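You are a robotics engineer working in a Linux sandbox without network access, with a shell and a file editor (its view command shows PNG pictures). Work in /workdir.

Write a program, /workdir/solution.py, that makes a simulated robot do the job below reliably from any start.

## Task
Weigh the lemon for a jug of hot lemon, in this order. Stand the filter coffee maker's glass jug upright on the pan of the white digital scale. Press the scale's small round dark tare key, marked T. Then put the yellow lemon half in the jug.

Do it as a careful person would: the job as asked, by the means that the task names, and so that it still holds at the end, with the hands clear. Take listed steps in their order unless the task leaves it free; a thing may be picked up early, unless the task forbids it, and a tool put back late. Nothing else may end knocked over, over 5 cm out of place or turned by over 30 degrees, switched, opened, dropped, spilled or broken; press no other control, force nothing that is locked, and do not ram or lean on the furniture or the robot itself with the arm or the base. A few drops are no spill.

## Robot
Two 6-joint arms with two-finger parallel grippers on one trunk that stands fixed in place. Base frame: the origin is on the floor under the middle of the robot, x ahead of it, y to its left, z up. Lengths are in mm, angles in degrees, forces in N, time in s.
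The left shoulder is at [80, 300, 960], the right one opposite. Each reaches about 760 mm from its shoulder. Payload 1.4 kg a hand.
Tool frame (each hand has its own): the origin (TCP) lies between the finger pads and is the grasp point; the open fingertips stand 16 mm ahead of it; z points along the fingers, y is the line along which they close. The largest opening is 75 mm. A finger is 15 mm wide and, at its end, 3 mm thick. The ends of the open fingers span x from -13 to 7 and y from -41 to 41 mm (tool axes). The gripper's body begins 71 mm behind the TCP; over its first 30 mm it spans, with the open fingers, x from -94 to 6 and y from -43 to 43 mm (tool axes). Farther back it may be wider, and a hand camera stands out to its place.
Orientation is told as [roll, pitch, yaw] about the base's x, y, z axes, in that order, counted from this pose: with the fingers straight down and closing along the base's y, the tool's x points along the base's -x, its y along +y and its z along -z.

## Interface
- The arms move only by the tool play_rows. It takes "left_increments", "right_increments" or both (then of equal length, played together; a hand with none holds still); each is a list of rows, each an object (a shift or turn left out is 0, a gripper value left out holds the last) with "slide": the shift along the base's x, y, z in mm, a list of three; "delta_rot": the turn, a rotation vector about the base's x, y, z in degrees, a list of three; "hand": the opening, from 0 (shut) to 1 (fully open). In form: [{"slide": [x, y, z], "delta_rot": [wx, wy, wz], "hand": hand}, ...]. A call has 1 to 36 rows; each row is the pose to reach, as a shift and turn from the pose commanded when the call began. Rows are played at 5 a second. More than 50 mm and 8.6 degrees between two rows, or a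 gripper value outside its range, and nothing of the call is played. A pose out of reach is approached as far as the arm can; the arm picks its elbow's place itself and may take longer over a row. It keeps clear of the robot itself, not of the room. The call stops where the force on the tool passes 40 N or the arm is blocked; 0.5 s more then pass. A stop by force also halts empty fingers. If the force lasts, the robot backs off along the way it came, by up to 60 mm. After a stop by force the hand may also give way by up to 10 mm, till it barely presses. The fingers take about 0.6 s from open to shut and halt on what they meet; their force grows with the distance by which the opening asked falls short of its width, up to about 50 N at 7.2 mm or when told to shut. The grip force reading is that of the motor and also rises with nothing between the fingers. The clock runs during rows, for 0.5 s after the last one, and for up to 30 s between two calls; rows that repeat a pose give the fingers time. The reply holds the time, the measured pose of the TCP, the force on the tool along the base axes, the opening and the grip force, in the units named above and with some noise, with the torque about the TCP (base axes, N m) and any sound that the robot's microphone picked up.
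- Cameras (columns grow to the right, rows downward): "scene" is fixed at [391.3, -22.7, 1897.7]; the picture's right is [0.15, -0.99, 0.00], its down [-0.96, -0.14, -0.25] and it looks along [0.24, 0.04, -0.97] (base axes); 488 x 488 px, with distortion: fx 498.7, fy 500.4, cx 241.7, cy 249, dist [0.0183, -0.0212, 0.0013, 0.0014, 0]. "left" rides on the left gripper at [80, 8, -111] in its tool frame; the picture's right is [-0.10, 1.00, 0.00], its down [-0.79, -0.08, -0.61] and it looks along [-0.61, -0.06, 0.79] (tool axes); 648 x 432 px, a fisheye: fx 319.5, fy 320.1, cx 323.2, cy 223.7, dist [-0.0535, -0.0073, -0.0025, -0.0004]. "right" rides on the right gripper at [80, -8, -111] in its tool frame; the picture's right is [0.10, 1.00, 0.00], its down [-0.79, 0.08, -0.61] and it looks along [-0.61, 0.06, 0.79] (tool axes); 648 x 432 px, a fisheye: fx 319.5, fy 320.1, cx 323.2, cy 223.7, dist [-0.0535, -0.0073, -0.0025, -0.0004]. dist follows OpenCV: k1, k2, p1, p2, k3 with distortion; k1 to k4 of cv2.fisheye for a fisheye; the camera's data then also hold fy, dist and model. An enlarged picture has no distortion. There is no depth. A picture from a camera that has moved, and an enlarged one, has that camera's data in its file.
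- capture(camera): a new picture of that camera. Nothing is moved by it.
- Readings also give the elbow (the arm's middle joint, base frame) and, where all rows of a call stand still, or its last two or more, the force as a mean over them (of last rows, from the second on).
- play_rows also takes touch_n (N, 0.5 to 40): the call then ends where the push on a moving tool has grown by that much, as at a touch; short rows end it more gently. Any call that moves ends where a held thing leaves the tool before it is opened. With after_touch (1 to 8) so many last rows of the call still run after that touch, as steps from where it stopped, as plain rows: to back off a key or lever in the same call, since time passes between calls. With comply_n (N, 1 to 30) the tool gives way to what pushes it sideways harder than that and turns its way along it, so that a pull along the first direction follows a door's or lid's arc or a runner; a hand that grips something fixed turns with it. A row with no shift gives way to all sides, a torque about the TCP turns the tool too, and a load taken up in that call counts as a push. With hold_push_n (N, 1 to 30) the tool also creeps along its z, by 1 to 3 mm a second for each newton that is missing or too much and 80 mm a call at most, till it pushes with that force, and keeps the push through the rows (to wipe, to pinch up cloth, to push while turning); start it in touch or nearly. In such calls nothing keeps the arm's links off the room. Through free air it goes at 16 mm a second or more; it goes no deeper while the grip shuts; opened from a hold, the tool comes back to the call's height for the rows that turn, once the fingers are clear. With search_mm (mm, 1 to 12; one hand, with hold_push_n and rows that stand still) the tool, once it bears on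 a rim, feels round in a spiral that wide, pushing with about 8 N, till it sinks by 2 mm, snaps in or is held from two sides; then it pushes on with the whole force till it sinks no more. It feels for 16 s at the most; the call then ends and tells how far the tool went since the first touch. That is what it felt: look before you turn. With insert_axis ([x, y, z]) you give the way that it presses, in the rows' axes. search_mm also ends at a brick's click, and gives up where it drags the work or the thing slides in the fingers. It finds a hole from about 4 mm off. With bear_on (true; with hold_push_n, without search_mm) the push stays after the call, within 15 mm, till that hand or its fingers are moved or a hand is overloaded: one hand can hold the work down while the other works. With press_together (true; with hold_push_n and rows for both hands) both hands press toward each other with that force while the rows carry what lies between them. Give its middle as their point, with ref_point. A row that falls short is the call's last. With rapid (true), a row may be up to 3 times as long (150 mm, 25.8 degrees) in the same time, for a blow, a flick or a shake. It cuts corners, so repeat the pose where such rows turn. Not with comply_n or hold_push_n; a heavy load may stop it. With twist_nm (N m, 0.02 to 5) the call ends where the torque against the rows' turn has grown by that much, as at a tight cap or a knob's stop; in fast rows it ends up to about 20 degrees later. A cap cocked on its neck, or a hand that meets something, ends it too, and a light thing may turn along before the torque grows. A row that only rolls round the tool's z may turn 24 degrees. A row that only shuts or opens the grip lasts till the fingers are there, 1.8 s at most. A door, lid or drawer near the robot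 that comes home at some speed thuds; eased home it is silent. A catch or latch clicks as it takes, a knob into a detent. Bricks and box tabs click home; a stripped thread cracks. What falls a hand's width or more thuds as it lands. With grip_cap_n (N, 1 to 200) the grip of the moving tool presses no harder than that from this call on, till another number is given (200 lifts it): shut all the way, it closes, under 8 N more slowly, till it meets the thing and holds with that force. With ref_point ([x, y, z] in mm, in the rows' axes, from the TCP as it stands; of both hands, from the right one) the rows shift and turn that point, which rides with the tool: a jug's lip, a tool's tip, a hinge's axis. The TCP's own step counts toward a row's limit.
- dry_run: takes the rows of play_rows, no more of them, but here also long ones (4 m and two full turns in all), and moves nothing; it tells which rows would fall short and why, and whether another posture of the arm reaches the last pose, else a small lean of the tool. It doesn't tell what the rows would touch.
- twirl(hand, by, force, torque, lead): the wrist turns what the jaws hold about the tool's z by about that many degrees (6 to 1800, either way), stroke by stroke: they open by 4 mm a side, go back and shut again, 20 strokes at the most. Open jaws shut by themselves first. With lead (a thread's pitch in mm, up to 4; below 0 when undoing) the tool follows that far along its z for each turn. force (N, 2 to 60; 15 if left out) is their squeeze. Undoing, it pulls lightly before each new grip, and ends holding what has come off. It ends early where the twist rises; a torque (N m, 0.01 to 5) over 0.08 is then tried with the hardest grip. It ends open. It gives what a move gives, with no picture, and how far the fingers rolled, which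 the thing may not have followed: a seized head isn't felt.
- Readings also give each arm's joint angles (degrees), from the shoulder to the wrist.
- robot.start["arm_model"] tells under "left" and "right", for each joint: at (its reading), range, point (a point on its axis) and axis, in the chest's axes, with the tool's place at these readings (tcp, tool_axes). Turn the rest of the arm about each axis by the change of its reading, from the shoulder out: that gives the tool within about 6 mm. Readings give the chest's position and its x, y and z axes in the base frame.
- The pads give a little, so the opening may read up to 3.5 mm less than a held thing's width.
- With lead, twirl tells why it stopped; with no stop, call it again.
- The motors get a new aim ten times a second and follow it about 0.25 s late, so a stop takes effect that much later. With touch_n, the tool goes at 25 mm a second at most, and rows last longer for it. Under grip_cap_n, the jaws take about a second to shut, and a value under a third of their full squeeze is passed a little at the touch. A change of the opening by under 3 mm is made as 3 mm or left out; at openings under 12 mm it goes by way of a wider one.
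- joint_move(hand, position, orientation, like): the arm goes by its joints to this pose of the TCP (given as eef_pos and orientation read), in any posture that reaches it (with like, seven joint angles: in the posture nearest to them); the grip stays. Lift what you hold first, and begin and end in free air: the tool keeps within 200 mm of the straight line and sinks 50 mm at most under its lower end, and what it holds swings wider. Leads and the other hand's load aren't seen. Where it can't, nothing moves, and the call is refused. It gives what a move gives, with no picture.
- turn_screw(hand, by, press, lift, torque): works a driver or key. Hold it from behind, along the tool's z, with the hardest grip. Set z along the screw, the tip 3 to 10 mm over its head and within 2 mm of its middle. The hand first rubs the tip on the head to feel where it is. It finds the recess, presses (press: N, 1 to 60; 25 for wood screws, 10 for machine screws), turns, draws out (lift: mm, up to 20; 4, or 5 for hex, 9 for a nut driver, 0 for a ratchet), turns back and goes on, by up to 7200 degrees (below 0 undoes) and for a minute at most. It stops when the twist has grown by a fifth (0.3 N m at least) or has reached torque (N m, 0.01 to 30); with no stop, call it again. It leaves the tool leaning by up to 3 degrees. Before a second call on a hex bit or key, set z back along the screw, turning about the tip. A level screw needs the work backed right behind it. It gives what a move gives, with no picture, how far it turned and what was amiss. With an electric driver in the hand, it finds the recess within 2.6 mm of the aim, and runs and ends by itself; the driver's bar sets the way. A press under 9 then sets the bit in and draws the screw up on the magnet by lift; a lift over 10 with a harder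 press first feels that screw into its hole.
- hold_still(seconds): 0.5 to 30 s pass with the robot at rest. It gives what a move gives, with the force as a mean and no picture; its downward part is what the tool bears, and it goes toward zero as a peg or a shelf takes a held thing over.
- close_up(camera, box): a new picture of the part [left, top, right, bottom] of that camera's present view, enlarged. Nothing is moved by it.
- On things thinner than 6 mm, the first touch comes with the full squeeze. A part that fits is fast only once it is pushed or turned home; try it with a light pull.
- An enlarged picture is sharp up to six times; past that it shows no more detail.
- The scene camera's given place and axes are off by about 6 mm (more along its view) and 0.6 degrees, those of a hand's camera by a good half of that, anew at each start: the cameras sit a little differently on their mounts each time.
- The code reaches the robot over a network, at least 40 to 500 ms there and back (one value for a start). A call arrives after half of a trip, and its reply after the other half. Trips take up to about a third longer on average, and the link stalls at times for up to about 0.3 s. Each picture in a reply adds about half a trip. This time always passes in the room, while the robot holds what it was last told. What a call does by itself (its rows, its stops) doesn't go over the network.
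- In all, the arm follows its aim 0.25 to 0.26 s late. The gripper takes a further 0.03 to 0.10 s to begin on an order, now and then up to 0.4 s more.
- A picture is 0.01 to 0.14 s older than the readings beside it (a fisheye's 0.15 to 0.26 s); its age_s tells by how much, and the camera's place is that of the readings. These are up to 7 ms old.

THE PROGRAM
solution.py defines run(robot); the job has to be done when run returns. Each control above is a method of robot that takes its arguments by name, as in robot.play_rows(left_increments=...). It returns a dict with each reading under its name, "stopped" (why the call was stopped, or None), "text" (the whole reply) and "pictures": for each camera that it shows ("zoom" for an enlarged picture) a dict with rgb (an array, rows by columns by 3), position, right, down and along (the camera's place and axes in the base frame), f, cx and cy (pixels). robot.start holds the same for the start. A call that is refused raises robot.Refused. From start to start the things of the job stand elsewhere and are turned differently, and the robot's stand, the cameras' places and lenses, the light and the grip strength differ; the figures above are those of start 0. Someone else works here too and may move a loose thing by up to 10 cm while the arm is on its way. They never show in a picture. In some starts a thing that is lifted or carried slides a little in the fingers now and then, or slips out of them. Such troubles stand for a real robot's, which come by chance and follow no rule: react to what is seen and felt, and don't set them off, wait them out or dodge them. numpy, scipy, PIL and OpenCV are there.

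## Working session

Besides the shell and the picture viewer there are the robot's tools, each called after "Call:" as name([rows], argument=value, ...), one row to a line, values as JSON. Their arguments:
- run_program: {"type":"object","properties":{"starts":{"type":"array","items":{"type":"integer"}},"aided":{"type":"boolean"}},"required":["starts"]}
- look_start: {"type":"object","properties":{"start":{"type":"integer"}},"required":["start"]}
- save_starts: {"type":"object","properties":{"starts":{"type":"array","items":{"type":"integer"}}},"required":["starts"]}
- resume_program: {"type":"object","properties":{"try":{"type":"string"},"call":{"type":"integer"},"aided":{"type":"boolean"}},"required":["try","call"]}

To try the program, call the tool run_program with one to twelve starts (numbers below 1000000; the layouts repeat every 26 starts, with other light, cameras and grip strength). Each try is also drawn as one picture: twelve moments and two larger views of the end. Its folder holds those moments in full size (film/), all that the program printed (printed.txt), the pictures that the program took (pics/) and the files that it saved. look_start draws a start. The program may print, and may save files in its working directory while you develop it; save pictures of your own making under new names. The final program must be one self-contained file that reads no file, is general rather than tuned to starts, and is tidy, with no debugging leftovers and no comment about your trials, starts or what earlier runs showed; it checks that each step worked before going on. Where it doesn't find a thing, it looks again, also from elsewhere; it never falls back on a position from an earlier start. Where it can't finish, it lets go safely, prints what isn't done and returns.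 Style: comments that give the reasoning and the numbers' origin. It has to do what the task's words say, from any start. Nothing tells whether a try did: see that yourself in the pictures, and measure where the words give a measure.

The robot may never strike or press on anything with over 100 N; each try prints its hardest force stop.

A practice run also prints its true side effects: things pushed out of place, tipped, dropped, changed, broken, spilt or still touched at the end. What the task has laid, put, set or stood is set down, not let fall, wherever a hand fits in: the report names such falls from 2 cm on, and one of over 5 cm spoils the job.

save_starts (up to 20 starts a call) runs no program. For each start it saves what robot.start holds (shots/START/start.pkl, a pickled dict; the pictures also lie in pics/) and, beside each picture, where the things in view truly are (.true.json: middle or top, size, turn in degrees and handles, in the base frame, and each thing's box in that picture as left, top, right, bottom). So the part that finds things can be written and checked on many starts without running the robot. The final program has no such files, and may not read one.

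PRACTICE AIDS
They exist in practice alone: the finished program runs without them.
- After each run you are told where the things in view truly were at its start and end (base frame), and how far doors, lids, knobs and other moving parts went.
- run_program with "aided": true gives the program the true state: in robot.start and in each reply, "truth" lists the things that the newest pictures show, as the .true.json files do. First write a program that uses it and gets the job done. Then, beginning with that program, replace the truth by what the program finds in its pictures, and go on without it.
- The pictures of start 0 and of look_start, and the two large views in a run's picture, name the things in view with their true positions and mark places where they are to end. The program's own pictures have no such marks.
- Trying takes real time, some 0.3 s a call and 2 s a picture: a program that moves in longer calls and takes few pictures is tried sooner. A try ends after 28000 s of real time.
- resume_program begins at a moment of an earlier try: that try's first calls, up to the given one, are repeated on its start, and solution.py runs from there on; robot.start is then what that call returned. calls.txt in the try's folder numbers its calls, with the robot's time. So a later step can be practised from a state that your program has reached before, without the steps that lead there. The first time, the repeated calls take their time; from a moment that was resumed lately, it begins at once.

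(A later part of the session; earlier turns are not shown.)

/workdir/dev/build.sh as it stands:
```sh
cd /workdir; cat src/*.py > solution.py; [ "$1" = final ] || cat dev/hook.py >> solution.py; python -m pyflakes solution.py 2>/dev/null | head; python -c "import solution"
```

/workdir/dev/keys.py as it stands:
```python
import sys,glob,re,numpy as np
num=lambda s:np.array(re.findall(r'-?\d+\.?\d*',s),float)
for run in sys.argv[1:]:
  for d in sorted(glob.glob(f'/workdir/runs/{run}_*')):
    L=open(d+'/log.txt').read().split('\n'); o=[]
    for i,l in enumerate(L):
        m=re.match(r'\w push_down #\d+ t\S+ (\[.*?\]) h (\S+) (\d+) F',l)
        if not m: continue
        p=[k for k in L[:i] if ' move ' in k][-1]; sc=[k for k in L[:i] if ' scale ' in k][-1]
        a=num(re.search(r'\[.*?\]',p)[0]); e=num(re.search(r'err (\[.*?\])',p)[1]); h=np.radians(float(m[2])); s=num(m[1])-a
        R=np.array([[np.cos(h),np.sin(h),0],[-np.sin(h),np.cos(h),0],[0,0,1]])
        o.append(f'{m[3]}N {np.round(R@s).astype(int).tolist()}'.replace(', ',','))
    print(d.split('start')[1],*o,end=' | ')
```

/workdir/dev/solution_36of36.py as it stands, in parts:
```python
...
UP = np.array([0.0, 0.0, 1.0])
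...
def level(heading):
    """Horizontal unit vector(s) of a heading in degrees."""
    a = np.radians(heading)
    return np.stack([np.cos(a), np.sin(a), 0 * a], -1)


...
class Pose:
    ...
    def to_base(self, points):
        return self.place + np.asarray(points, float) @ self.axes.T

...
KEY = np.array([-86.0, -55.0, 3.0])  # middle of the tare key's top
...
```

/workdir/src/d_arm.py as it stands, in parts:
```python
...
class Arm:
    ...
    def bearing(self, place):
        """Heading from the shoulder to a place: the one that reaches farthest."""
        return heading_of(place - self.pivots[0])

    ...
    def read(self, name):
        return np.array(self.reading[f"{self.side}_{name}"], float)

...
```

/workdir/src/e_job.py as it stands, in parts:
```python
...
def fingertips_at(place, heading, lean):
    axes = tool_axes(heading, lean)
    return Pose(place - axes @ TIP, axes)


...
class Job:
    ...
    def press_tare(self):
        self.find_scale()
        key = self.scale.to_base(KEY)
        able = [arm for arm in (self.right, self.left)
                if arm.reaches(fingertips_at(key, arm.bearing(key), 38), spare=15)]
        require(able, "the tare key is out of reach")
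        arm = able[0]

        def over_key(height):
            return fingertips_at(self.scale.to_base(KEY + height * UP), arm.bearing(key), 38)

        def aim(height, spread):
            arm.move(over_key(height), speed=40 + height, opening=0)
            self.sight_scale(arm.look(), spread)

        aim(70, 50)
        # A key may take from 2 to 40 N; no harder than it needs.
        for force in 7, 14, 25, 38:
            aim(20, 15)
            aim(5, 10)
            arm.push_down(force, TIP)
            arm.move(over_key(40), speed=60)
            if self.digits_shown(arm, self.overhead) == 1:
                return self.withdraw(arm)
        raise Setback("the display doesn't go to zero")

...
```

```bash
cd /workdir && cat > /tmp/e.py <<'E'
def edit(f,a,b):
    s=open(f).read(); assert s.count(a)==1,(f,a,s.count(a)); open(f,'w').write(s.replace(a,b))
edit('src/e_job.py','''        arm = able[0]

        def over_key(height):
            return fingertips_at(self.scale.to_base(KEY + height * UP), arm.bearing(key), 38)
''','''        arm = able[0]
        heading = arm.bearing(key)

        def over_key(height):
            # As the soft arm bears down, its fingertips draw back about 3 mm before they touch.
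            place = self.scale.to_base(KEY + height * UP) + 3 * level(heading)
            return fingertips_at(place, heading, 38)
''')
E
python3 /tmp/e.py && sh dev/build.sh && echo ok
```

```text
ok
```

Call:
run_program(starts=[13377,232,77003,225], aided=true)

```text
start 13377: the program ran to its end; ended at 145 s after 97 calls; force stops 0; side effects: none; picture: runs/037_start13377/film.png
truly, at the start (base frame, mm): coffee jug middle [740.0, 251.0, 892.0], turned -168.0 degrees; kitchen scale pan top [678.0, -129.0, 808.0], turned -90.0 degrees; kitchen scale tare button middle [574.0, -184.0, 809.0], slid to -0.0 (shut 0.0, open 2.0); lemon half middle [643.0, -416.0, 803.0], turned -110.0 degrees; kitchen scale middle [660.0, -129.0, 799.0], turned -90.0 degrees; corner cupboard second drawer middle [643.0, -250.0, 678.0], slid to 0.0 (shut 0.0, open 266.0); coffee maker switch middle [714.0, 336.0, 814.0], turned to 0.0 degrees (shut 0.0, open 50.0); corner cupboard first drawer middle [643.0, 150.0, 678.0], slid to 0.0 (shut 0.0, open 266.0); coffee filter cone middle [764.0, 256.0, 1023.0], turned -148.0 degrees; filter coffee maker middle [789.0, 216.0, 944.0], turned -148.0 degrees
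truly, at the end (base frame, mm): coffee jug middle [659.0, -113.0, 872.0], turned 144.0 degrees; kitchen scale pan top [678.0, -129.0, 808.0], turned -90.0 degrees; kitchen scale tare button middle [574.0, -184.0, 809.0], slid to -0.0 (shut 0.0, open 2.0); lemon half middle [675.0, -127.0, 825.0], turned -84.0 degrees; coffee filter cone middle [764.0, 256.0, 1023.0], turned -148.0 degrees; coffee maker switch middle [714.0, 336.0, 814.0], turned to 0.0 degrees (shut 0.0, open 50.0); kitchen scale middle [660.0, -129.0, 799.0], turned -90.0 degrees; corner cupboard first drawer middle [643.0, 150.0, 678.0], slid to 0.0 (shut 0.0, open 266.0); filter coffee maker middle [789.0, 216.0, 944.0], turned -148.0 degrees; corner cupboard second drawer middle [643.0, -250.0, 678.0], slid to 0.0 (shut 0.0, open 266.0); mug middle [783.0, 247.0, 1228.0], turned -170.0 degrees; mug middle [783.0, 132.0, 1228.0], turned -170.0 degrees
truly, parts that move: kitchen scale tare button slides from 0 (shut) to 2 (open) mm: -0 at the start, -0 to 2 on the way, -0 at the end; corner cupboard second drawer slides from 0 (shut) to 266 (open) mm: 0 at the start, 0 to 0 on the way, 0 at the end; coffee maker switch turns from 0 (shut) to 50 (open) degrees: 0 at the start, 0 to 0 on the way, 0 at the end; corner cupboard first drawer slides from 0 (shut) to 266 (open) mm: 0 at the start, 0 to 0 on the way, 0 at the end
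Done: the jug stands on the tared scale, with the lemon in it.

start 232: the program ran to its end; ended at 166 s after 97 calls; force stops 0; side effects: none; picture: runs/037_start232/film.png
truly, at the start (base frame, mm): coffee jug middle [740.0, 251.0, 892.0], turned -168.0 degrees; kitchen scale pan top [635.0, -100.0, 808.0], turned -90.0 degrees; kitchen scale tare button middle [531.0, -155.0, 809.0], slid to -0.0 (shut 0.0, open 2.0); lemon half middle [551.0, -233.0, 803.0], turned 108.0 degrees; kitchen scale middle [617.0, -100.0, 799.0], turned -90.0 degrees; corner cupboard second drawer middle [643.0, -250.0, 678.0], slid to 0.0 (shut 0.0, open 266.0); coffee maker switch middle [714.0, 336.0, 814.0], turned to 0.0 degrees (shut 0.0, open 50.0); corner cupboard first drawer middle [643.0, 150.0, 678.0], slid to 0.0 (shut 0.0, open 266.0); coffee filter cone middle [764.0, 256.0, 1023.0], turned -148.0 degrees; filter coffee maker middle [789.0, 216.0, 944.0], turned -148.0 degrees
truly, at the end (base frame, mm): coffee jug middle [620.0, -87.0, 872.0], turned 145.0 degrees; kitchen scale pan top [635.0, -100.0, 808.0], turned -90.0 degrees; kitchen scale tare button middle [531.0, -155.0, 809.0], slid to -0.0 (shut 0.0, open 2.0); lemon half middle [638.0, -102.0, 825.0], turned 151.0 degrees; coffee filter cone middle [764.0, 256.0, 1023.0], turned -148.0 degrees; coffee maker switch middle [714.0, 336.0, 814.0], turned to 0.0 degrees (shut 0.0, open 50.0); kitchen scale middle [617.0, -100.0, 799.0], turned -90.0 degrees; corner cupboard first drawer middle [643.0, 150.0, 678.0], slid to 0.0 (shut 0.0, open 266.0); filter coffee maker middle [789.0, 216.0, 944.0], turned -148.0 degrees; corner cupboard second drawer middle [643.0,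 -250.0, 678.0], slid to 0.0 (shut 0.0, open 266.0); mug middle [783.0, 247.0, 1228.0], turned -170.0 degrees; mug middle [783.0, 132.0, 1228.0], turned -170.0 degrees
truly, parts that move: kitchen scale tare button slides from 0 (shut) to 2 (open) mm: -0 at the start, -0 to 2 on the way, -0 at the end; corner cupboard second drawer slides from 0 (shut) to 266 (open) mm: 0 at the start, 0 to 0 on the way, 0 at the end; coffee maker switch turns from 0 (shut) to 50 (open) degrees: 0 at the start, 0 to 0 on the way, 0 at the end; corner cupboard first drawer slides from 0 (shut) to 266 (open) mm: 0 at the start, 0 to 0 on the way, 0 at the end
Done: the jug stands on the tared scale, with the lemon in it.

start 77003: the program ran to its end; ended at 276 s after 181 calls; force stops 0; side effects: none; picture: runs/037_start77003/film.png
truly, at the start (base frame, mm): coffee jug middle [740.0, 201.0, 892.0], turned -168.0 degrees; kitchen scale pan top [678.0, -235.0, 808.0], turned -90.0 degrees; kitchen scale tare button middle [574.0, -290.0, 809.0], slid to -0.0 (shut 0.0, open 2.0); lemon half middle [661.0, -430.0, 803.0], turned -59.0 degrees; kitchen scale middle [660.0, -235.0, 799.0], turned -90.0 degrees; corner cupboard second drawer middle [643.0, -300.0, 678.0], slid to 0.0 (shut 0.0, open 266.0); coffee maker switch middle [714.0, 286.0, 814.0], turned to 0.0 degrees (shut 0.0, open 50.0); corner cupboard first drawer middle [643.0, 100.0, 678.0], slid to 0.0 (shut 0.0, open 266.0); coffee filter cone middle [764.0, 206.0, 1023.0], turned -148.0 degrees; filter coffee maker middle [789.0, 166.0, 944.0], turned -148.0 degrees
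truly, at the end (base frame, mm): coffee jug middle [665.0, -220.0, 872.0], turned 152.0 degrees; kitchen scale pan top [678.0, -235.0, 808.0], turned -90.0 degrees; kitchen scale tare button middle [574.0, -290.0, 809.0], slid to -0.0 (shut 0.0, open 2.0); lemon half middle [681.0, -233.0, 825.0], turned -29.0 degrees; coffee maker switch middle [714.0, 286.0, 814.0], turned to 0.0 degrees (shut 0.0, open 50.0); kitchen scale middle [660.0, -235.0, 799.0], turned -90.0 degrees; coffee filter cone middle [764.0, 206.0, 1023.0], turned -148.0 degrees; corner cupboard second drawer middle [643.0, -300.0, 678.0], slid to 0.0 (shut 0.0, open 266.0); filter coffee maker middle [789.0, 166.0, 944.0], turned -148.0 degrees; corner cupboard first drawer middle [643.0, 100.0, 678.0], slid to 0.0 (shut 0.0, open 266.0); mug middle [783.0, 197.0, 1228.0], turned -170.0 degrees
truly, parts that move: kitchen scale tare button slides from 0 (shut) to 2 (open) mm: -0 at the start, -0 to 2 on the way, -0 at the end; corner cupboard second drawer slides from 0 (shut) to 266 (open) mm: 0 at the start, 0 to 0 on the way, 0 at the end; coffee maker switch turns from 0 (shut) to 50 (open) degrees: 0 at the start, 0 to 0 on the way, 0 at the end; corner cupboard first drawer slides from 0 (shut) to 266 (open) mm: 0 at the start, 0 to 0 on the way, 0 at the end
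Setback in putting the lemon in the jug: stopped in row 6 (right hand): the held thing left the tool; the commanded pose is now the measured one
Done: the jug stands on the tared scale, with the lemon in it.

start 225: the program ran to its end; ended at 250 s after 159 calls; force stops 0; side effects: none; picture: runs/037_start225/film.png
truly, at the start (base frame, mm): coffee jug middle [740.0, 201.0, 892.0], turned -168.0 degrees; kitchen scale pan top [678.0, -235.0, 808.0], turned -90.0 degrees; kitchen scale tare button middle [574.0, -290.0, 809.0], slid to -0.0 (shut 0.0, open 2.0); lemon half middle [661.0, -430.0, 803.0], turned -59.0 degrees; kitchen scale middle [660.0, -235.0, 799.0], turned -90.0 degrees; corner cupboard second drawer middle [643.0, -300.0, 678.0], slid to 0.0 (shut 0.0, open 266.0); coffee maker switch middle [714.0, 286.0, 814.0], turned to 0.0 degrees (shut 0.0, open 50.0); corner cupboard first drawer middle [643.0, 100.0, 678.0], slid to 0.0 (shut 0.0, open 266.0); coffee filter cone middle [764.0, 206.0, 1023.0], turned -148.0 degrees; filter coffee maker middle [789.0, 166.0, 944.0], turned -148.0 degrees
truly, at the end (base frame, mm): coffee jug middle [664.0, -220.0, 872.0], turned 153.0 degrees; kitchen scale pan top [678.0, -235.0, 808.0], turned -90.0 degrees; kitchen scale tare button middle [574.0, -290.0, 809.0], slid to -0.0 (shut 0.0, open 2.0); lemon half middle [685.0, -234.0, 825.0], turned -28.0 degrees; coffee maker switch middle [714.0, 286.0, 814.0], turned to 0.0 degrees (shut 0.0, open 50.0); kitchen scale middle [660.0, -235.0, 799.0], turned -90.0 degrees; coffee filter cone middle [764.0, 206.0, 1023.0], turned -148.0 degrees; corner cupboard second drawer middle [643.0, -300.0, 678.0], slid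 to 0.0 (shut 0.0, open 266.0); filter coffee maker middle [789.0, 166.0, 944.0], turned -148.0 degrees; corner cupboard first drawer middle [643.0, 100.0, 678.0], slid to 0.0 (shut 0.0, open 266.0); mug middle [783.0, 197.0, 1228.0], turned -170.0 degrees
truly, parts that move: kitchen scale tare button slides from 0 (shut) to 2 (open) mm: -0 at the start, -0 to 2 on the way, -0 at the end; corner cupboard second drawer slides from 0 (shut) to 266 (open) mm: 0 at the start, 0 to 0 on the way, 0 at the end; coffee maker switch turns from 0 (shut) to 50 (open) degrees: 0 at the start, 0 to 0 on the way, 0 at the end; corner cupboard first drawer slides from 0 (shut) to 266 (open) mm: 0 at the start, 0 to 0 on the way, 0 at the end
Done: the jug stands on the tared scale, with the lemon in it.
```

```bash
cd /workdir && python3 dev/keys.py 037; echo; for d in runs/037_*; do echo "== $d"; grep -A2 "push_down.* 1.5 " $d/log.txt | grep -v "see\|STOP\|move" | sed -E 's/\[ +/[/g; s/ +/ /g; s/ t[0-9.]+ / /' | cut -c1-100 | grep -v '^--'; grep INJUG $d/log.txt | cut -c1-18 | tr '\n' ' '; echo; done; sh dev/build.sh final; diff dev/solution_36of36.py solution.py; awk 'length>100' solution.py | wc -l; grep -c "hook\|truth" solution.py
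```

```text
13377 7N [-4,1,-7] | 225 7N [-6,1,-9] | 232 7N [-7,1,-8] | 77003 7N [-5,1,-8] | 
== runs/037_start13377
r push_down #78 [641.2 -415.9 809.4] h -11 1.5 F [4.3 -1.2 5. ] g 74.8 0.2
r grip #80 [641.3 -420.6 811.4] h -13 0 F [0.3 -0.4 0. ] g 48.6 10.5
  INJUG False 68 t   INJUG True 95 tr 
== runs/037_start225
r push_down #140 [657.5 -435.2 821.2] h -13 1.5 F [-8.7 2.8 1.9] g 74.6 0.0
r grip #142 [656.8 -434.8 822.9] h -13 0 F [-3.1 0.6 -0.6] g 48.8 9.7
  INJUG False 130    INJUG True 157 t 
== runs/037_start232
r push_down #78 [548.7 -228.3 809.9] h -21 1.5 F [-3.7 -0.7 3.3] g 74.9 0.2
r grip #80 [549. -228.3 810.9] h -21 0 F [3.1 1.9 -0.1] g 48.6 11.3
  INJUG False 68 t   INJUG True 95 tr 
== runs/037_start77003
r push_down #139 [735.2 -418.4 824.9] h -10 1.5 F [7. -1.6 4.5] g 74.6 0.3
r grip #141 [736. -418.9 827.7] h -10 0 F [-0.5 -0.2 0.1] g 48.6 10.9
r push_down #162 [716.6 -416.5 824.4] h -10 1.5 F [5.7 -0.4 5.2] g 74.9 0.0
r grip #164 [716.7 -415.7 826.5] h -10 0 F [1. -0.1 1. ] g 48.6 9.1
  INJUG False 129    INJUG False 152    INJUG True 179 t 
475,478c475,481
<         """The best fit from these poses, or None if too little of the outline agrees."""
<         share, pose = max((self.fit(thing, pose, **freedom) for pose in poses),
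<                           key=lambda each: each[0], default=(0, None))
<         return pose if share >= thing.enough else None
---
>         """The best fit from these poses, or None if too little of the outline agrees.
> 
>         A half ball shows the same outline in two attitudes; the steep one is the less likely.
>         """
>         fits = [self.fit(thing, pose, **freedom) for pose in poses]
>         return best_of((share - 0.1 * np.sin(np.radians(pose.tilt)) ** 4, pose)
>                        for share, pose in fits if share >= thing.enough)
757,758c760,761
<     def release(self, opening=FULL_OPENING):
<         """Open the hand, after taking the spring out of the arm so that it doesn't jump."""
---
>     def relax(self):
>         """Take the spring out of the arm: it stays where it is, and stops pressing."""
761c764,767
<         self.grip(opening)
---
> 
>     def release(self):
>         self.relax()  # or the arm would jump as the fingers open
>         self.grip(FULL_OPENING)
1082a1089
>         heading = arm.bearing(key)
1085c1092,1094
<             return fingertips_at(self.scale.to_base(KEY + height * UP), arm.bearing(key), 38)
---
>             # As the soft arm bears down, its fingertips draw back about 3 mm before they touch.
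>             place = self.scale.to_base(KEY + height * UP) + 3 * level(heading)
>             return fingertips_at(place, heading, 38)
1120,1121c1129,1132
<             yellow = view.sample(yellowness(view.rgb), view.project(scale.to_base(floor)))
<             return np.mean(yellow > 0.8) > 0.04  # it covers a quarter, but the collar may hide some
---
>             colours = view.sample(view.rgb, view.project(scale.to_base(floor)))
>             # Brought to one brightness, the lemon gives over 1.5 and the cream collar about 0.5.
>             yellow = yellowness(colours * 100 / (colours[..., 1:2] + 10)) > 1
>             return np.mean(yellow) > 0.02  # it covers a quarter, but the collar may hide most
1212a1224
>         # Touch the worktop and ease off it: its friction would stall so light a grip.
1213a1226
>         arm.relax()
0
0
```

Call:
run_program(starts=[5200,5201,5202,5203,5204,5205,5206,5207,5208,5209,5210,5211])

```text
start 5200: the program ran to its end; ended at 170 s after 108 calls; force stops 0; side effects: none; picture: runs/038_start5200/film.png
truly, at the start (base frame, mm): coffee jug middle [740.0, 251.0, 892.0], turned -168.0 degrees; kitchen scale pan top [678.0, -48.0, 808.0], turned -90.0 degrees; kitchen scale tare button middle [574.0, -103.0, 809.0], slid to -0.0 (shut 0.0, open 2.0); lemon half middle [717.0, -300.0, 803.0], turned 47.0 degrees; coffee maker switch middle [714.0, 336.0, 814.0], turned to 0.0 degrees (shut 0.0, open 50.0); corner cupboard second drawer middle [643.0, -250.0, 678.0], slid to 0.0 (shut 0.0, open 266.0); corner cupboard first drawer middle [643.0, 150.0, 678.0], slid to 0.0 (shut 0.0, open 266.0); kitchen scale middle [660.0, -48.0, 799.0], turned -90.0 degrees; coffee filter cone middle [764.0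, 256.0, 1023.0], turned -148.0 degrees; filter coffee maker middle [789.0, 216.0, 944.0], turned -148.0 degrees
truly, at the end (base frame, mm): coffee jug middle [662.0, -36.0, 872.0], turned 151.0 degrees; kitchen scale pan top [678.0, -48.0, 808.0], turned -90.0 degrees; kitchen scale tare button middle [574.0, -103.0, 809.0], slid to -0.0 (shut 0.0, open 2.0); lemon half middle [685.0, -45.0, 825.0], turned 66.0 degrees; coffee maker switch middle [714.0, 336.0, 814.0], turned to 0.0 degrees (shut 0.0, open 50.0); coffee filter cone middle [764.0, 256.0, 1023.0], turned -148.0 degrees; corner cupboard first drawer middle [643.0, 150.0, 678.0], slid to 0.0 (shut 0.0, open 266.0); filter coffee maker middle [789.0, 216.0, 944.0], turned -148.0 degrees; corner cupboard second drawer middle [643.0, -250.0, 678.0], slid to 0.0 (shut 0.0, open 266.0); kitchen scale middle [660.0, -48.0, 799.0], turned -90.0 degrees; mug middle [783.0, 247.0, 1228.0], turned -170.0 degrees; mug middle [783.0, 132.0, 1228.0], turned -170.0 degrees
truly, parts that move: kitchen scale tare button slides from 0 (shut) to 2 (open) mm: -0 at the start, -0 to 2 on the way, -0 at the end; coffee maker switch turns from 0 (shut) to 50 (open) degrees: 0 at the start, 0 to 0 on the way, 0 at the end; corner cupboard second drawer slides from 0 (shut) to 266 (open) mm: 0 at the start, 0 to 0 on the way, 0 at the end; corner cupboard first drawer slides from 0 (shut) to 266 (open) mm: 0 at the start, 0 to 0 on the way, 0 at the end
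Setback in putting the lemon in the jug: the lemon has been moved
Done: the jug stands on the tared scale, with the lemon in it.

start 5201: the program ran to its end; ended at 134 s after 97 calls; force stops 0; side effects: none; picture: runs/038_start5201/film.png
truly, at the start (base frame, mm): coffee jug middle [740.0, 251.0, 892.0], turned -168.0 degrees; kitchen scale pan top [606.0, -100.0, 808.0], turned -90.0 degrees; kitchen scale tare button middle [502.0, -155.0, 809.0], slid to -0.0 (shut 0.0, open 2.0); lemon half middle [563.0, -288.0, 803.0], turned -143.0 degrees; kitchen scale middle [588.0, -100.0, 799.0], turned -90.0 degrees; corner cupboard second drawer middle [643.0, -250.0, 678.0], slid to 0.0 (shut 0.0, open 266.0); coffee maker switch middle [714.0, 336.0, 814.0], turned to 0.0 degrees (shut 0.0, open 50.0); corner cupboard first drawer middle [643.0, 150.0, 678.0], slid to 0.0 (shut 0.0, open 266.0); coffee filter cone middle [764.0, 256.0, 1023.0], turned -148.0 degrees; filter coffee maker middle [789.0, 216.0, 944.0], turned -148.0 degrees
truly, at the end (base frame, mm): coffee jug middle [593.0, -85.0, 872.0], turned 143.0 degrees; kitchen scale pan top [606.0, -100.0, 808.0], turned -90.0 degrees; kitchen scale tare button middle [502.0, -155.0, 809.0], slid to -0.0 (shut 0.0, open 2.0); lemon half middle [609.0, -100.0, 825.0], turned -124.0 degrees; coffee maker switch middle [714.0, 336.0, 814.0], turned to 0.0 degrees (shut 0.0, open 50.0); coffee filter cone middle [764.0, 256.0, 1023.0], turned -148.0 degrees; kitchen scale middle [588.0, -100.0, 799.0], turned -90.0 degrees; corner cupboard first drawer middle [643.0, 150.0, 678.0], slid to 0.0 (shut 0.0, open 266.0); filter coffee maker middle [789.0, 216.0, 944.0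], turned -148.0 degrees; corner cupboard second drawer middle [643.0, -250.0, 678.0], slid to 0.0 (shut 0.0, open 266.0); mug middle [783.0, 247.0, 1228.0], turned -170.0 degrees; mug middle [783.0, 132.0, 1228.0], turned -170.0 degrees
truly, parts that move: kitchen scale tare button slides from 0 (shut) to 2 (open) mm: -0 at the start, -0 to 2 on the way, -0 at the end; corner cupboard second drawer slides from 0 (shut) to 266 (open) mm: 0 at the start, 0 to 0 on the way, 0 at the end; coffee maker switch turns from 0 (shut) to 50 (open) degrees: 0 at the start, 0 to 0 on the way, 0 at the end; corner cupboard first drawer slides from 0 (shut) to 266 (open) mm: 0 at the start, 0 to 0 on the way, 0 at the end
Done: the jug stands on the tared scale, with the lemon in it.

start 5202: the program ran to its end; ended at 216 s after 118 calls; force stops 0; side effects: none; picture: runs/038_start5202/film.png
truly, at the start (base frame, mm): coffee jug middle [740.0, 251.0, 892.0], turned -168.0 degrees; kitchen scale pan top [678.0, -147.0, 808.0], turned -90.0 degrees; kitchen scale tare button middle [574.0, -202.0, 809.0], slid to -0.0 (shut 0.0, open 2.0); lemon half middle [644.0, -383.0, 803.0], turned -22.0 degrees; kitchen scale middle [660.0, -147.0, 799.0], turned -90.0 degrees; corner cupboard second drawer middle [643.0, -250.0, 678.0], slid to 0.0 (shut 0.0, open 266.0); coffee maker switch middle [714.0, 336.0, 814.0], turned to 0.0 degrees (shut 0.0, open 50.0); corner cupboard first drawer middle [643.0, 150.0, 678.0], slid to 0.0 (shut 0.0, open 266.0); coffee filter cone middle [764.0, 256.0, 1023.0], turned -148.0 degrees; filter coffee maker middle [789.0, 216.0, 944.0], turned -148.0 degrees
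truly, at the end (base frame, mm): coffee jug middle [660.0, -133.0, 872.0], turned 147.0 degrees; kitchen scale pan top [678.0, -147.0, 808.0], turned -90.0 degrees; kitchen scale tare button middle [574.0, -202.0, 809.0], slid to -0.0 (shut 0.0, open 2.0); lemon half middle [676.0, -147.0, 825.0], turned 0.0 degrees; coffee filter cone middle [764.0, 256.0, 1023.0], turned -148.0 degrees; coffee maker switch middle [714.0, 336.0, 814.0], turned to 0.0 degrees (shut 0.0, open 50.0); kitchen scale middle [660.0, -147.0, 799.0], turned -90.0 degrees; corner cupboard first drawer middle [643.0, 150.0, 678.0], slid to 0.0 (shut 0.0, open 266.0); filter coffee maker middle [789.0, 216.0, 944.0], turned -148.0 degrees; corner cupboard second drawer middle [643.0, -250.0, 678.0], slid to 0.0 (shut 0.0, open 266.0); mug middle [783.0, 247.0, 1228.0], turned -170.0 degrees; mug middle [783.0, 132.0, 1228.0], turned -170.0 degrees
truly, parts that move: kitchen scale tare button slides from 0 (shut) to 2 (open) mm: -0 at the start, -0 to 2 on the way, -0 at the end; corner cupboard second drawer slides from 0 (shut) to 266 (open) mm: 0 at the start, 0 to 0 on the way, 0 at the end; coffee maker switch turns from 0 (shut) to 50 (open) degrees: 0 at the start, 0 to 0 on the way, 0 at the end; corner cupboard first drawer slides from 0 (shut) to 266 (open) mm: 0 at the start, 0 to 0 on the way, 0 at the end
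Done: the jug stands on the tared scale, with the lemon in it.

start 5203: the program ran to its end; ended at 144 s after 99 calls; force stops 0; side effects: none; picture: runs/038_start5203/film.png
truly, at the start (base frame, mm): coffee jug middle [690.0, 251.0, 892.0], turned -168.0 degrees; kitchen scale pan top [628.0, -190.0, 808.0], turned -90.0 degrees; kitchen scale tare button middle [524.0, -245.0, 809.0], slid to -0.0 (shut 0.0, open 2.0); lemon half middle [710.0, -395.0, 803.0], turned 178.0 degrees; kitchen scale middle [610.0, -190.0, 799.0], turned -90.0 degrees; coffee maker switch middle [664.0, 336.0, 814.0], turned to 0.0 degrees (shut 0.0, open 50.0); corner cupboard second drawer middle [593.0, -250.0, 678.0], slid to 0.0 (shut 0.0, open 266.0); corner cupboard first drawer middle [593.0, 150.0, 678.0], slid to 0.0 (shut 0.0, open 266.0); coffee filter cone middle [714.0, 256.0, 1023.0], turned -148.0 degrees; filter coffee maker middle [739.0, 216.0, 944.0], turned -148.0 degrees
truly, at the end (base frame, mm): coffee jug middle [614.0, -173.0, 872.0], turned 139.0 degrees; kitchen scale pan top [628.0, -190.0, 808.0], turned -90.0 degrees; kitchen scale tare button middle [524.0, -245.0, 809.0], slid to -0.0 (shut 0.0, open 2.0); lemon half middle [629.0, -189.0, 825.0], turned -162.0 degrees; coffee maker switch middle [664.0, 336.0, 814.0], turned to 0.0 degrees (shut 0.0, open 50.0); coffee filter cone middle [714.0, 256.0, 1023.0], turned -148.0 degrees; kitchen scale middle [610.0, -190.0, 799.0], turned -90.0 degrees; filter coffee maker middle [739.0, 216.0, 944.0], turned -148.0 degrees; corner cupboard first drawer middle [593.0, 150.0, 678.0], slid to 0.0 (shut 0.0, open 266.0); corner cupboard second drawer middle [593.0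, -250.0, 678.0], slid to 0.0 (shut 0.0, open 266.0); mug middle [733.0, 247.0, 1228.0], turned -170.0 degrees; mug middle [733.0, 132.0, 1228.0], turned -170.0 degrees
truly, parts that move: kitchen scale tare button slides from 0 (shut) to 2 (open) mm: -0 at the start, -0 to 2 on the way, -0 at the end; coffee maker switch turns from 0 (shut) to 50 (open) degrees: 0 at the start, 0 to 0 on the way, 0 at the end; corner cupboard second drawer slides from 0 (shut) to 266 (open) mm: 0 at the start, 0 to 0 on the way, 0 at the end; corner cupboard first drawer slides from 0 (shut) to 266 (open) mm: 0 at the start, 0 to 0 on the way, 0 at the end
Done: the jug stands on the tared scale, with the lemon in it.

start 5204: the program ran to its end; ended at 189 s after 95 calls; force stops 0; side effects: none; picture: runs/038_start5204/film.png
truly, at the start (base frame, mm): coffee jug middle [740.0, 251.0, 892.0], turned -168.0 degrees; kitchen scale pan top [678.0, -61.0, 808.0], turned -90.0 degrees; kitchen scale tare button middle [574.0, -116.0, 809.0], slid to -0.0 (shut 0.0, open 2.0); lemon half middle [692.0, -211.0, 803.0], turned -115.0 degrees; corner cupboard second drawer middle [643.0, -250.0, 678.0], slid to 0.0 (shut 0.0, open 266.0); coffee maker switch middle [714.0, 336.0, 814.0], turned to 0.0 degrees (shut 0.0, open 50.0); corner cupboard first drawer middle [643.0, 150.0, 678.0], slid to 0.0 (shut 0.0, open 266.0); kitchen scale middle [660.0, -61.0, 799.0], turned -90.0 degrees; coffee filter cone middle [764.0, 256.0, 1023.0], turned -148.0 degrees; filter coffee maker middle [789.0, 216.0, 944.0], turned -148.0 degrees
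truly, at the end (base frame, mm): coffee jug middle [662.0, -47.0, 872.0], turned 147.0 degrees; kitchen scale pan top [678.0, -61.0, 808.0], turned -90.0 degrees; kitchen scale tare button middle [574.0, -116.0, 809.0], slid to -0.0 (shut 0.0, open 2.0); lemon half middle [682.0, -60.0, 825.0], turned -103.0 degrees; coffee filter cone middle [764.0, 256.0, 1023.0], turned -148.0 degrees; coffee maker switch middle [714.0, 336.0, 814.0], turned to 0.0 degrees (shut 0.0, open 50.0); corner cupboard first drawer middle [643.0, 150.0, 678.0], slid to 0.0 (shut 0.0, open 266.0); filter coffee maker middle [789.0, 216.0, 944.0], turned -148.0 degrees; corner cupboard second drawer middle [643.0, -250.0, 678.0], slid to 0.0 (shut 0.0, open 266.0); kitchen scale middle [660.0, -61.0, 799.0], turned -90.0 degrees; mug middle [783.0, 247.0, 1228.0], turned -170.0 degrees; mug middle [783.0, 132.0, 1228.0], turned -170.0 degrees
truly, parts that move: kitchen scale tare button slides from 0 (shut) to 2 (open) mm: -0 at the start, -0 to 2 on the way, -0 at the end; corner cupboard second drawer slides from 0 (shut) to 266 (open) mm: 0 at the start, 0 to 0 on the way, 0 at the end; coffee maker switch turns from 0 (shut) to 50 (open) degrees: 0 at the start, 0 to 0 on the way, 0 at the end; corner cupboard first drawer slides from 0 (shut) to 266 (open) mm: 0 at the start, 0 to 0 on the way, 0 at the end
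Done: the jug stands on the tared scale, with the lemon in it.

start 5205: the program ran to its end; ended at 276 s after 162 calls; force stops 0; side effects: none; picture: runs/038_start5205/film.png
truly, at the start (base frame, mm): coffee jug middle [740.0, 201.0, 892.0], turned -168.0 degrees; kitchen scale pan top [678.0, -208.0, 808.0], turned -90.0 degrees; kitchen scale tare button middle [574.0, -263.0, 809.0], slid to -0.0 (shut 0.0, open 2.0); lemon half middle [669.0, -362.0, 803.0], turned -174.0 degrees; kitchen scale middle [660.0, -208.0, 799.0], turned -90.0 degrees; corner cupboard second drawer middle [643.0, -300.0, 678.0], slid to 0.0 (shut 0.0, open 266.0); coffee maker switch middle [714.0, 286.0, 814.0], turned to 0.0 degrees (shut 0.0, open 50.0); corner cupboard first drawer middle [643.0, 100.0, 678.0], slid to 0.0 (shut 0.0, open 266.0); coffee filter cone middle [764.0, 206.0, 1023.0], turned -148.0 degrees; filter coffee maker middle [789.0, 166.0, 944.0], turned -148.0 degrees
truly, at the end (base frame, mm): coffee jug middle [653.0, -193.0, 872.0], turned 150.0 degrees; kitchen scale pan top [678.0, -208.0, 808.0], turned -90.0 degrees; kitchen scale tare button middle [574.0, -263.0, 809.0], slid to -0.0 (shut 0.0, open 2.0); lemon half middle [672.0, -207.0, 825.0], turned -154.0 degrees; coffee maker switch middle [714.0, 286.0, 814.0], turned to 0.0 degrees (shut 0.0, open 50.0); coffee filter cone middle [764.0, 206.0, 1023.0], turned -148.0 degrees; kitchen scale middle [660.0, -208.0, 799.0], turned -90.0 degrees; filter coffee maker middle [789.0, 166.0, 944.0], turned -148.0 degrees; corner cupboard first drawer middle [643.0, 100.0, 678.0], slid to 0.0 (shut 0.0, open 266.0); corner cupboard second drawer middle [643.0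, -300.0, 678.0], slid to 0.0 (shut 0.0, open 266.0); mug middle [783.0, 197.0, 1228.0], turned -170.0 degrees
truly, parts that move: kitchen scale tare button slides from 0 (shut) to 2 (open) mm: -0 at the start, -0 to 2 on the way, -0 at the end; corner cupboard second drawer slides from 0 (shut) to 266 (open) mm: 0 at the start, 0 to 0 on the way, 0 at the end; coffee maker switch turns from 0 (shut) to 50 (open) degrees: 0 at the start, 0 to 0 on the way, 0 at the end; corner cupboard first drawer slides from 0 (shut) to 266 (open) mm: 0 at the start, 0 to 0 on the way, 0 at the end
Done: the jug stands on the tared scale, with the lemon in it.

start 5206: the program ran to its end; ended at 158 s after 97 calls; force stops 0; side effects: none; picture: runs/038_start5206/film.png
truly, at the start (base frame, mm): coffee jug middle [790.0, 251.0, 892.0], turned -168.0 degrees; kitchen scale pan top [698.0, -100.0, 808.0], turned -90.0 degrees; kitchen scale tare button middle [594.0, -155.0, 809.0], slid to -0.0 (shut 0.0, open 2.0); lemon half middle [603.0, -258.0, 803.0], turned -89.0 degrees; kitchen scale middle [680.0, -100.0, 799.0], turned -90.0 degrees; corner cupboard second drawer middle [693.0, -250.0, 678.0], slid to 0.0 (shut 0.0, open 266.0); coffee maker switch middle [764.0, 336.0, 814.0], turned to 0.0 degrees (shut 0.0, open 50.0); corner cupboard first drawer middle [693.0, 150.0, 678.0], slid to 0.0 (shut 0.0, open 266.0); coffee filter cone middle [814.0, 256.0, 1023.0], turned -148.0 degrees
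truly, at the end (base frame, mm): coffee jug middle [681.0, -90.0, 872.0], turned 147.0 degrees; kitchen scale pan top [698.0, -100.0, 808.0], turned -90.0 degrees; kitchen scale tare button middle [594.0, -155.0, 809.0], slid to -0.0 (shut 0.0, open 2.0); lemon half middle [705.0, -102.0, 825.0], turned -72.0 degrees; coffee filter cone middle [814.0, 256.0, 1023.0], turned -148.0 degrees; coffee maker switch middle [764.0, 336.0, 814.0], turned to 0.0 degrees (shut 0.0, open 50.0); kitchen scale middle [680.0, -100.0, 799.0], turned -90.0 degrees; corner cupboard first drawer middle [693.0, 150.0, 678.0], slid to 0.0 (shut 0.0, open 266.0); corner cupboard second drawer middle [693.0, -250.0, 678.0], slid to 0.0 (shut 0.0, open 266.0); filter coffee maker middle [839.0, 216.0, 944.0], turned -148.0 degrees
truly, parts that move: kitchen scale tare button slides from 0 (shut) to 2 (open) mm: -0 at the start, -0 to 2 on the way, -0 at the end; corner cupboard second drawer slides from 0 (shut) to 266 (open) mm: 0 at the start, 0 to 0 on the way, 0 at the end; coffee maker switch turns from 0 (shut) to 50 (open) degrees: 0 at the start, 0 to 0 on the way, 0 at the end; corner cupboard first drawer slides from 0 (shut) to 266 (open) mm: 0 at the start, 0 to 0 on the way, 0 at the end
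Done: the jug stands on the tared scale, with the lemon in it.

start 5207: the program ran to its end; ended at 139 s after 97 calls; force stops 0; side effects: none; picture: runs/038_start5207/film.png
truly, at the start (base frame, mm): coffee jug middle [740.0, 201.0, 892.0], turned -168.0 degrees; kitchen scale pan top [645.0, -150.0, 808.0], turned -90.0 degrees; kitchen scale tare button middle [541.0, -205.0, 809.0], slid to -0.0 (shut 0.0, open 2.0); lemon half middle [654.0, -458.0, 803.0], turned -37.0 degrees; kitchen scale middle [627.0, -150.0, 799.0], turned -90.0 degrees; corner cupboard second drawer middle [643.0, -300.0, 678.0], slid to 0.0 (shut 0.0, open 266.0); coffee maker switch middle [714.0, 286.0, 814.0], turned to 0.0 degrees (shut 0.0, open 50.0); corner cupboard first drawer middle [643.0, 100.0, 678.0], slid to 0.0 (shut 0.0, open 266.0); coffee filter cone middle [764.0, 206.0, 1023.0], turned -148.0 degrees; filter coffee maker middle [789.0, 166.0, 944.0], turned -148.0 degrees
truly, at the end (base frame, mm): coffee jug middle [627.0, -134.0, 872.0], turned 144.0 degrees; kitchen scale pan top [645.0, -150.0, 808.0], turned -90.0 degrees; kitchen scale tare button middle [541.0, -205.0, 809.0], slid to -0.0 (shut 0.0, open 2.0); lemon half middle [640.0, -148.0, 825.0], turned -5.0 degrees; coffee maker switch middle [714.0, 286.0, 814.0], turned to 0.0 degrees (shut 0.0, open 50.0); coffee filter cone middle [764.0, 206.0, 1023.0], turned -148.0 degrees; kitchen scale middle [627.0, -150.0, 799.0], turned -90.0 degrees; filter coffee maker middle [789.0, 166.0, 944.0], turned -148.0 degrees; corner cupboard second drawer middle [643.0, -300.0, 678.0], slid to 0.0 (shut 0.0, open 266.0); corner cupboard first drawer middle [643.0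, 100.0, 678.0], slid to 0.0 (shut 0.0, open 266.0); mug middle [783.0, 197.0, 1228.0], turned -170.0 degrees
truly, parts that move: kitchen scale tare button slides from 0 (shut) to 2 (open) mm: -0 at the start, -0 to 2 on the way, -0 at the end; corner cupboard second drawer slides from 0 (shut) to 266 (open) mm: 0 at the start, 0 to 0 on the way, 0 at the end; coffee maker switch turns from 0 (shut) to 50 (open) degrees: 0 at the start, 0 to 0 on the way, 0 at the end; corner cupboard first drawer slides from 0 (shut) to 266 (open) mm: 0 at the start, 0 to 0 on the way, 0 at the end
Done: the jug stands on the tared scale, with the lemon in it.

start 5208: the program ran to its end; ended at 160 s after 110 calls; force stops 0; side effects: none; picture: runs/038_start5208/film.png
truly, at the start (base frame, mm): coffee jug middle [690.0, 251.0, 892.0], turned -168.0 degrees; kitchen scale pan top [678.0, -100.0, 808.0], turned -90.0 degrees; kitchen scale tare button middle [574.0, -155.0, 809.0], slid to -0.0 (shut 0.0, open 2.0); lemon half middle [548.0, -249.0, 803.0], turned 99.0 degrees; coffee maker switch middle [664.0, 336.0, 814.0], turned to 0.0 degrees (shut 0.0, open 50.0); corner cupboard second drawer middle [593.0, -250.0, 678.0], slid to 0.0 (shut 0.0, open 266.0); corner cupboard first drawer middle [593.0, 150.0, 678.0], slid to 0.0 (shut 0.0, open 266.0); kitchen scale middle [660.0, -100.0, 799.0], turned -90.0 degrees; coffee filter cone middle [714.0, 256.0, 1023.0], turned -148.0 degrees; filter coffee maker middle [739.0, 216.0, 944.0], turned -148.0 degrees
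truly, at the end (base frame, mm): coffee jug middle [657.0, -84.0, 872.0], turned 146.0 degrees; kitchen scale pan top [678.0, -100.0, 808.0], turned -90.0 degrees; kitchen scale tare button middle [574.0, -155.0, 809.0], slid to -0.0 (shut 0.0, open 2.0); lemon half middle [674.0, -99.0, 825.0], turned 118.0 degrees; coffee filter cone middle [714.0, 256.0, 1023.0], turned -148.0 degrees; coffee maker switch middle [664.0, 336.0, 814.0], turned to 0.0 degrees (shut 0.0, open 50.0); filter coffee maker middle [739.0, 216.0, 944.0], turned -148.0 degrees; corner cupboard first drawer middle [593.0, 150.0, 678.0], slid to 0.0 (shut 0.0, open 266.0); corner cupboard second drawer middle [593.0, -250.0, 678.0], slid to 0.0 (shut 0.0, open 266.0); kitchen scale middle [660.0, -100.0, 799.0], turned -90.0 degrees; mug middle [733.0, 247.0, 1228.0], turned -170.0 degrees; mug middle [733.0, 132.0, 1228.0], turned -170.0 degrees; mug middle [733.0, 17.0, 1228.0], turned -170.0 degrees
truly, parts that move: kitchen scale tare button slides from 0 (shut) to 2 (open) mm: -0 at the start, -0 to 2 on the way, -0 at the end; coffee maker switch turns from 0 (shut) to 50 (open) degrees: 0 at the start, 0 to 0 on the way, 0 at the end; corner cupboard second drawer slides from 0 (shut) to 266 (open) mm: 0 at the start, 0 to 0 on the way, 0 at the end; corner cupboard first drawer slides from 0 (shut) to 266 (open) mm: 0 at the start, 0 to 0 on the way, 0 at the end
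Setback in putting the lemon in the jug: the lemon has been moved
Done: the jug stands on the tared scale, with the lemon in it.

start 5209: the program ran to its end; ended at 167 s after 102 calls; force stops 0; side effects: none; picture: runs/038_start5209/film.png
truly, at the start (base frame, mm): coffee jug middle [740.0, 251.0, 892.0], turned -168.0 degrees; kitchen scale pan top [678.0, -169.0, 808.0], turned -90.0 degrees; kitchen scale tare button middle [574.0, -224.0, 809.0], slid to -0.0 (shut 0.0, open 2.0); lemon half middle [672.0, -377.0, 803.0], turned -52.0 degrees; kitchen scale middle [660.0, -169.0, 799.0], turned -90.0 degrees; coffee maker switch middle [714.0, 336.0, 814.0], turned to 0.0 degrees (shut 0.0, open 50.0); corner cupboard second drawer middle [643.0, -250.0, 678.0], slid to 0.0 (shut 0.0, open 266.0); corner cupboard first drawer middle [643.0, 150.0, 678.0], slid to 0.0 (shut 0.0, open 266.0); coffee filter cone middle [764.0, 256.0, 1023.0], turned -148.0 degrees; filter coffee maker middle [789.0, 216.0, 944.0], turned -148.0 degrees
truly, at the end (base frame, mm): coffee jug middle [658.0, -152.0, 872.0], turned 143.0 degrees; kitchen scale pan top [678.0, -169.0, 808.0], turned -90.0 degrees; kitchen scale tare button middle [574.0, -224.0, 809.0], slid to -0.0 (shut 0.0, open 2.0); lemon half middle [672.0, -168.0, 825.0], turned -33.0 degrees; coffee maker switch middle [714.0, 336.0, 814.0], turned to 0.0 degrees (shut 0.0, open 50.0); coffee filter cone middle [764.0, 256.0, 1023.0], turned -148.0 degrees; corner cupboard first drawer middle [643.0, 150.0, 678.0], slid to 0.0 (shut 0.0, open 266.0); kitchen scale middle [660.0, -169.0, 799.0], turned -90.0 degrees; filter coffee maker middle [789.0, 216.0, 944.0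], turned -148.0 degrees; corner cupboard second drawer middle [643.0, -250.0, 678.0], slid to 0.0 (shut 0.0, open 266.0); mug middle [783.0, 247.0, 1228.0], turned -170.0 degrees; mug middle [783.0, 132.0, 1228.0], turned -170.0 degrees
truly, parts that move: kitchen scale tare button slides from 0 (shut) to 2 (open) mm: -0 at the start, -0 to 2 on the way, -0 at the end; coffee maker switch turns from 0 (shut) to 50 (open) degrees: 0 at the start, 0 to 0 on the way, 0 at the end; corner cupboard second drawer slides from 0 (shut) to 266 (open) mm: 0 at the start, 0 to 0 on the way, 0 at the end; corner cupboard first drawer slides from 0 (shut) to 266 (open) mm: 0 at the start, 0 to 0 on the way, 0 at the end
Done: the jug stands on the tared scale, with the lemon in it.

start 5210: the program ran to its end; ended at 398 s after 244 calls; force stops 0; side effects: none; picture: runs/038_start5210/film.png
truly, at the start (base frame, mm): coffee jug middle [740.0, 251.0, 892.0], turned -168.0 degrees; kitchen scale pan top [678.0, -156.0, 808.0], turned -90.0 degrees; kitchen scale tare button middle [574.0, -211.0, 809.0], slid to -0.0 (shut 0.0, open 2.0); lemon half middle [694.0, -329.0, 803.0], turned -130.0 degrees; kitchen scale middle [660.0, -156.0, 799.0], turned -90.0 degrees; corner cupboard second drawer middle [643.0, -250.0, 678.0], slid to 0.0 (shut 0.0, open 266.0); coffee maker switch middle [714.0, 336.0, 814.0], turned to 0.0 degrees (shut 0.0, open 50.0); corner cupboard first drawer middle [643.0, 150.0, 678.0], slid to 0.0 (shut 0.0, open 266.0); coffee filter cone middle [764.0, 256.0, 1023.0], turned -148.0 degrees; filter coffee maker middle [789.0, 216.0, 944.0], turned -148.0 degrees
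truly, at the end (base frame, mm): coffee jug middle [750.0, -109.0, 872.0], turned -175.0 degrees; kitchen scale pan top [678.0, -156.0, 808.0], turned -90.0 degrees; kitchen scale tare button middle [574.0, -211.0, 809.0], slid to -0.0 (shut 0.0, open 2.0); lemon half middle [674.0, -175.0, 821.0], turned -158.0 degrees; coffee maker switch middle [714.0, 336.0, 814.0], turned to 0.0 degrees (shut 0.0, open 50.0); coffee filter cone middle [764.0, 256.0, 1023.0], turned -148.0 degrees; kitchen scale middle [660.0, -156.0, 799.0], turned -90.0 degrees; corner cupboard first drawer middle [643.0, 150.0, 678.0], slid to 0.0 (shut 0.0, open 266.0); filter coffee maker middle [789.0, 216.0, 944.0], turned -148.0 degrees; corner cupboard second drawer middle [643.0, -250.0, 678.0], slid to 0.0 (shut 0.0, open 266.0); mug middle [783.0, 247.0, 1228.0], turned -170.0 degrees; mug middle [783.0, 132.0, 1228.0], turned -170.0 degrees
truly, parts that move: kitchen scale tare button slides from 0 (shut) to 2 (open) mm: -0 at the start, -0 to 2 on the way, -0 at the end; corner cupboard second drawer slides from 0 (shut) to 266 (open) mm: 0 at the start, 0 to 0 on the way, 0 at the end; coffee maker switch turns from 0 (shut) to 50 (open) degrees: 0 at the start, 0 to 0 on the way, 0 at the end; corner cupboard first drawer slides from 0 (shut) to 266 (open) mm: 0 at the start, 0 to 0 on the way, 0 at the end
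Setback in putting the lemon in the jug: the lemon has been moved
Setback in putting the lemon in the jug: stopped in row 11 (right hand): the held thing left the tool; the commanded pose is now the measured one
Setback in putting the lemon in the jug: stopped in row 12 (right hand): the held thing left the tool; the commanded pose is now the measured one
Setback in putting the lemon in the jug: the jug isn't seen where it should be
Setback in putting the lemon in the jug: the jug isn't seen where it should be
Setback in putting the lemon in the jug: stopped in row 15 (right hand): the held thing left the tool; the commanded pose is now the measured one
Done: the jug stands on the tared scale, with the lemon in it.

start 5211: the program ran to its end; ended at 138 s after 95 calls; force stops 0; side effects: none; picture: runs/038_start5211/film.png
truly, at the start (base frame, mm): coffee jug middle [740.0, 251.0, 892.0], turned -168.0 degrees; kitchen scale pan top [617.0, -100.0, 808.0], turned -90.0 degrees; kitchen scale tare button middle [513.0, -155.0, 809.0], slid to -0.0 (shut 0.0, open 2.0); lemon half middle [626.0, -358.0, 803.0], turned -74.0 degrees; kitchen scale middle [599.0, -100.0, 799.0], turned -90.0 degrees; corner cupboard second drawer middle [643.0, -250.0, 678.0], slid to 0.0 (shut 0.0, open 266.0); coffee maker switch middle [714.0, 336.0, 814.0], turned to 0.0 degrees (shut 0.0, open 50.0); corner cupboard first drawer middle [643.0, 150.0, 678.0], slid to 0.0 (shut 0.0, open 266.0); coffee filter cone middle [764.0, 256.0, 1023.0], turned -148.0 degrees; filter coffee maker middle [789.0, 216.0, 944.0], turned -148.0 degrees
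truly, at the end (base frame, mm): coffee jug middle [606.0, -86.0, 872.0], turned 144.0 degrees; kitchen scale pan top [617.0, -100.0, 808.0], turned -90.0 degrees; kitchen scale tare button middle [513.0, -155.0, 809.0], slid to -0.0 (shut 0.0, open 2.0); lemon half middle [625.0, -101.0, 825.0], turned -49.0 degrees; coffee maker switch middle [714.0, 336.0, 814.0], turned to 0.0 degrees (shut 0.0, open 50.0); coffee filter cone middle [764.0, 256.0, 1023.0], turned -148.0 degrees; kitchen scale middle [599.0, -100.0, 799.0], turned -90.0 degrees; corner cupboard first drawer middle [643.0, 150.0, 678.0], slid to 0.0 (shut 0.0, open 266.0); filter coffee maker middle [789.0, 216.0, 944.0], turned -148.0 degrees; corner cupboard second drawer middle [643.0, -250.0, 678.0], slid to 0.0 (shut 0.0, open 266.0); mug middle [783.0, 247.0, 1228.0], turned -170.0 degrees; mug middle [783.0, 132.0, 1228.0], turned -170.0 degrees
truly, parts that move: kitchen scale tare button slides from 0 (shut) to 2 (open) mm: -0 at the start, -0 to 2 on the way, -0 at the end; corner cupboard second drawer slides from 0 (shut) to 266 (open) mm: 0 at the start, 0 to 0 on the way, 0 at the end; coffee maker switch turns from 0 (shut) to 50 (open) degrees: 0 at the start, 0 to 0 on the way, 0 at the end; corner cupboard first drawer slides from 0 (shut) to 266 (open) mm: 0 at the start, 0 to 0 on the way, 0 at the end
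Done: the jug stands on the tared scale, with the lemon in it.
```

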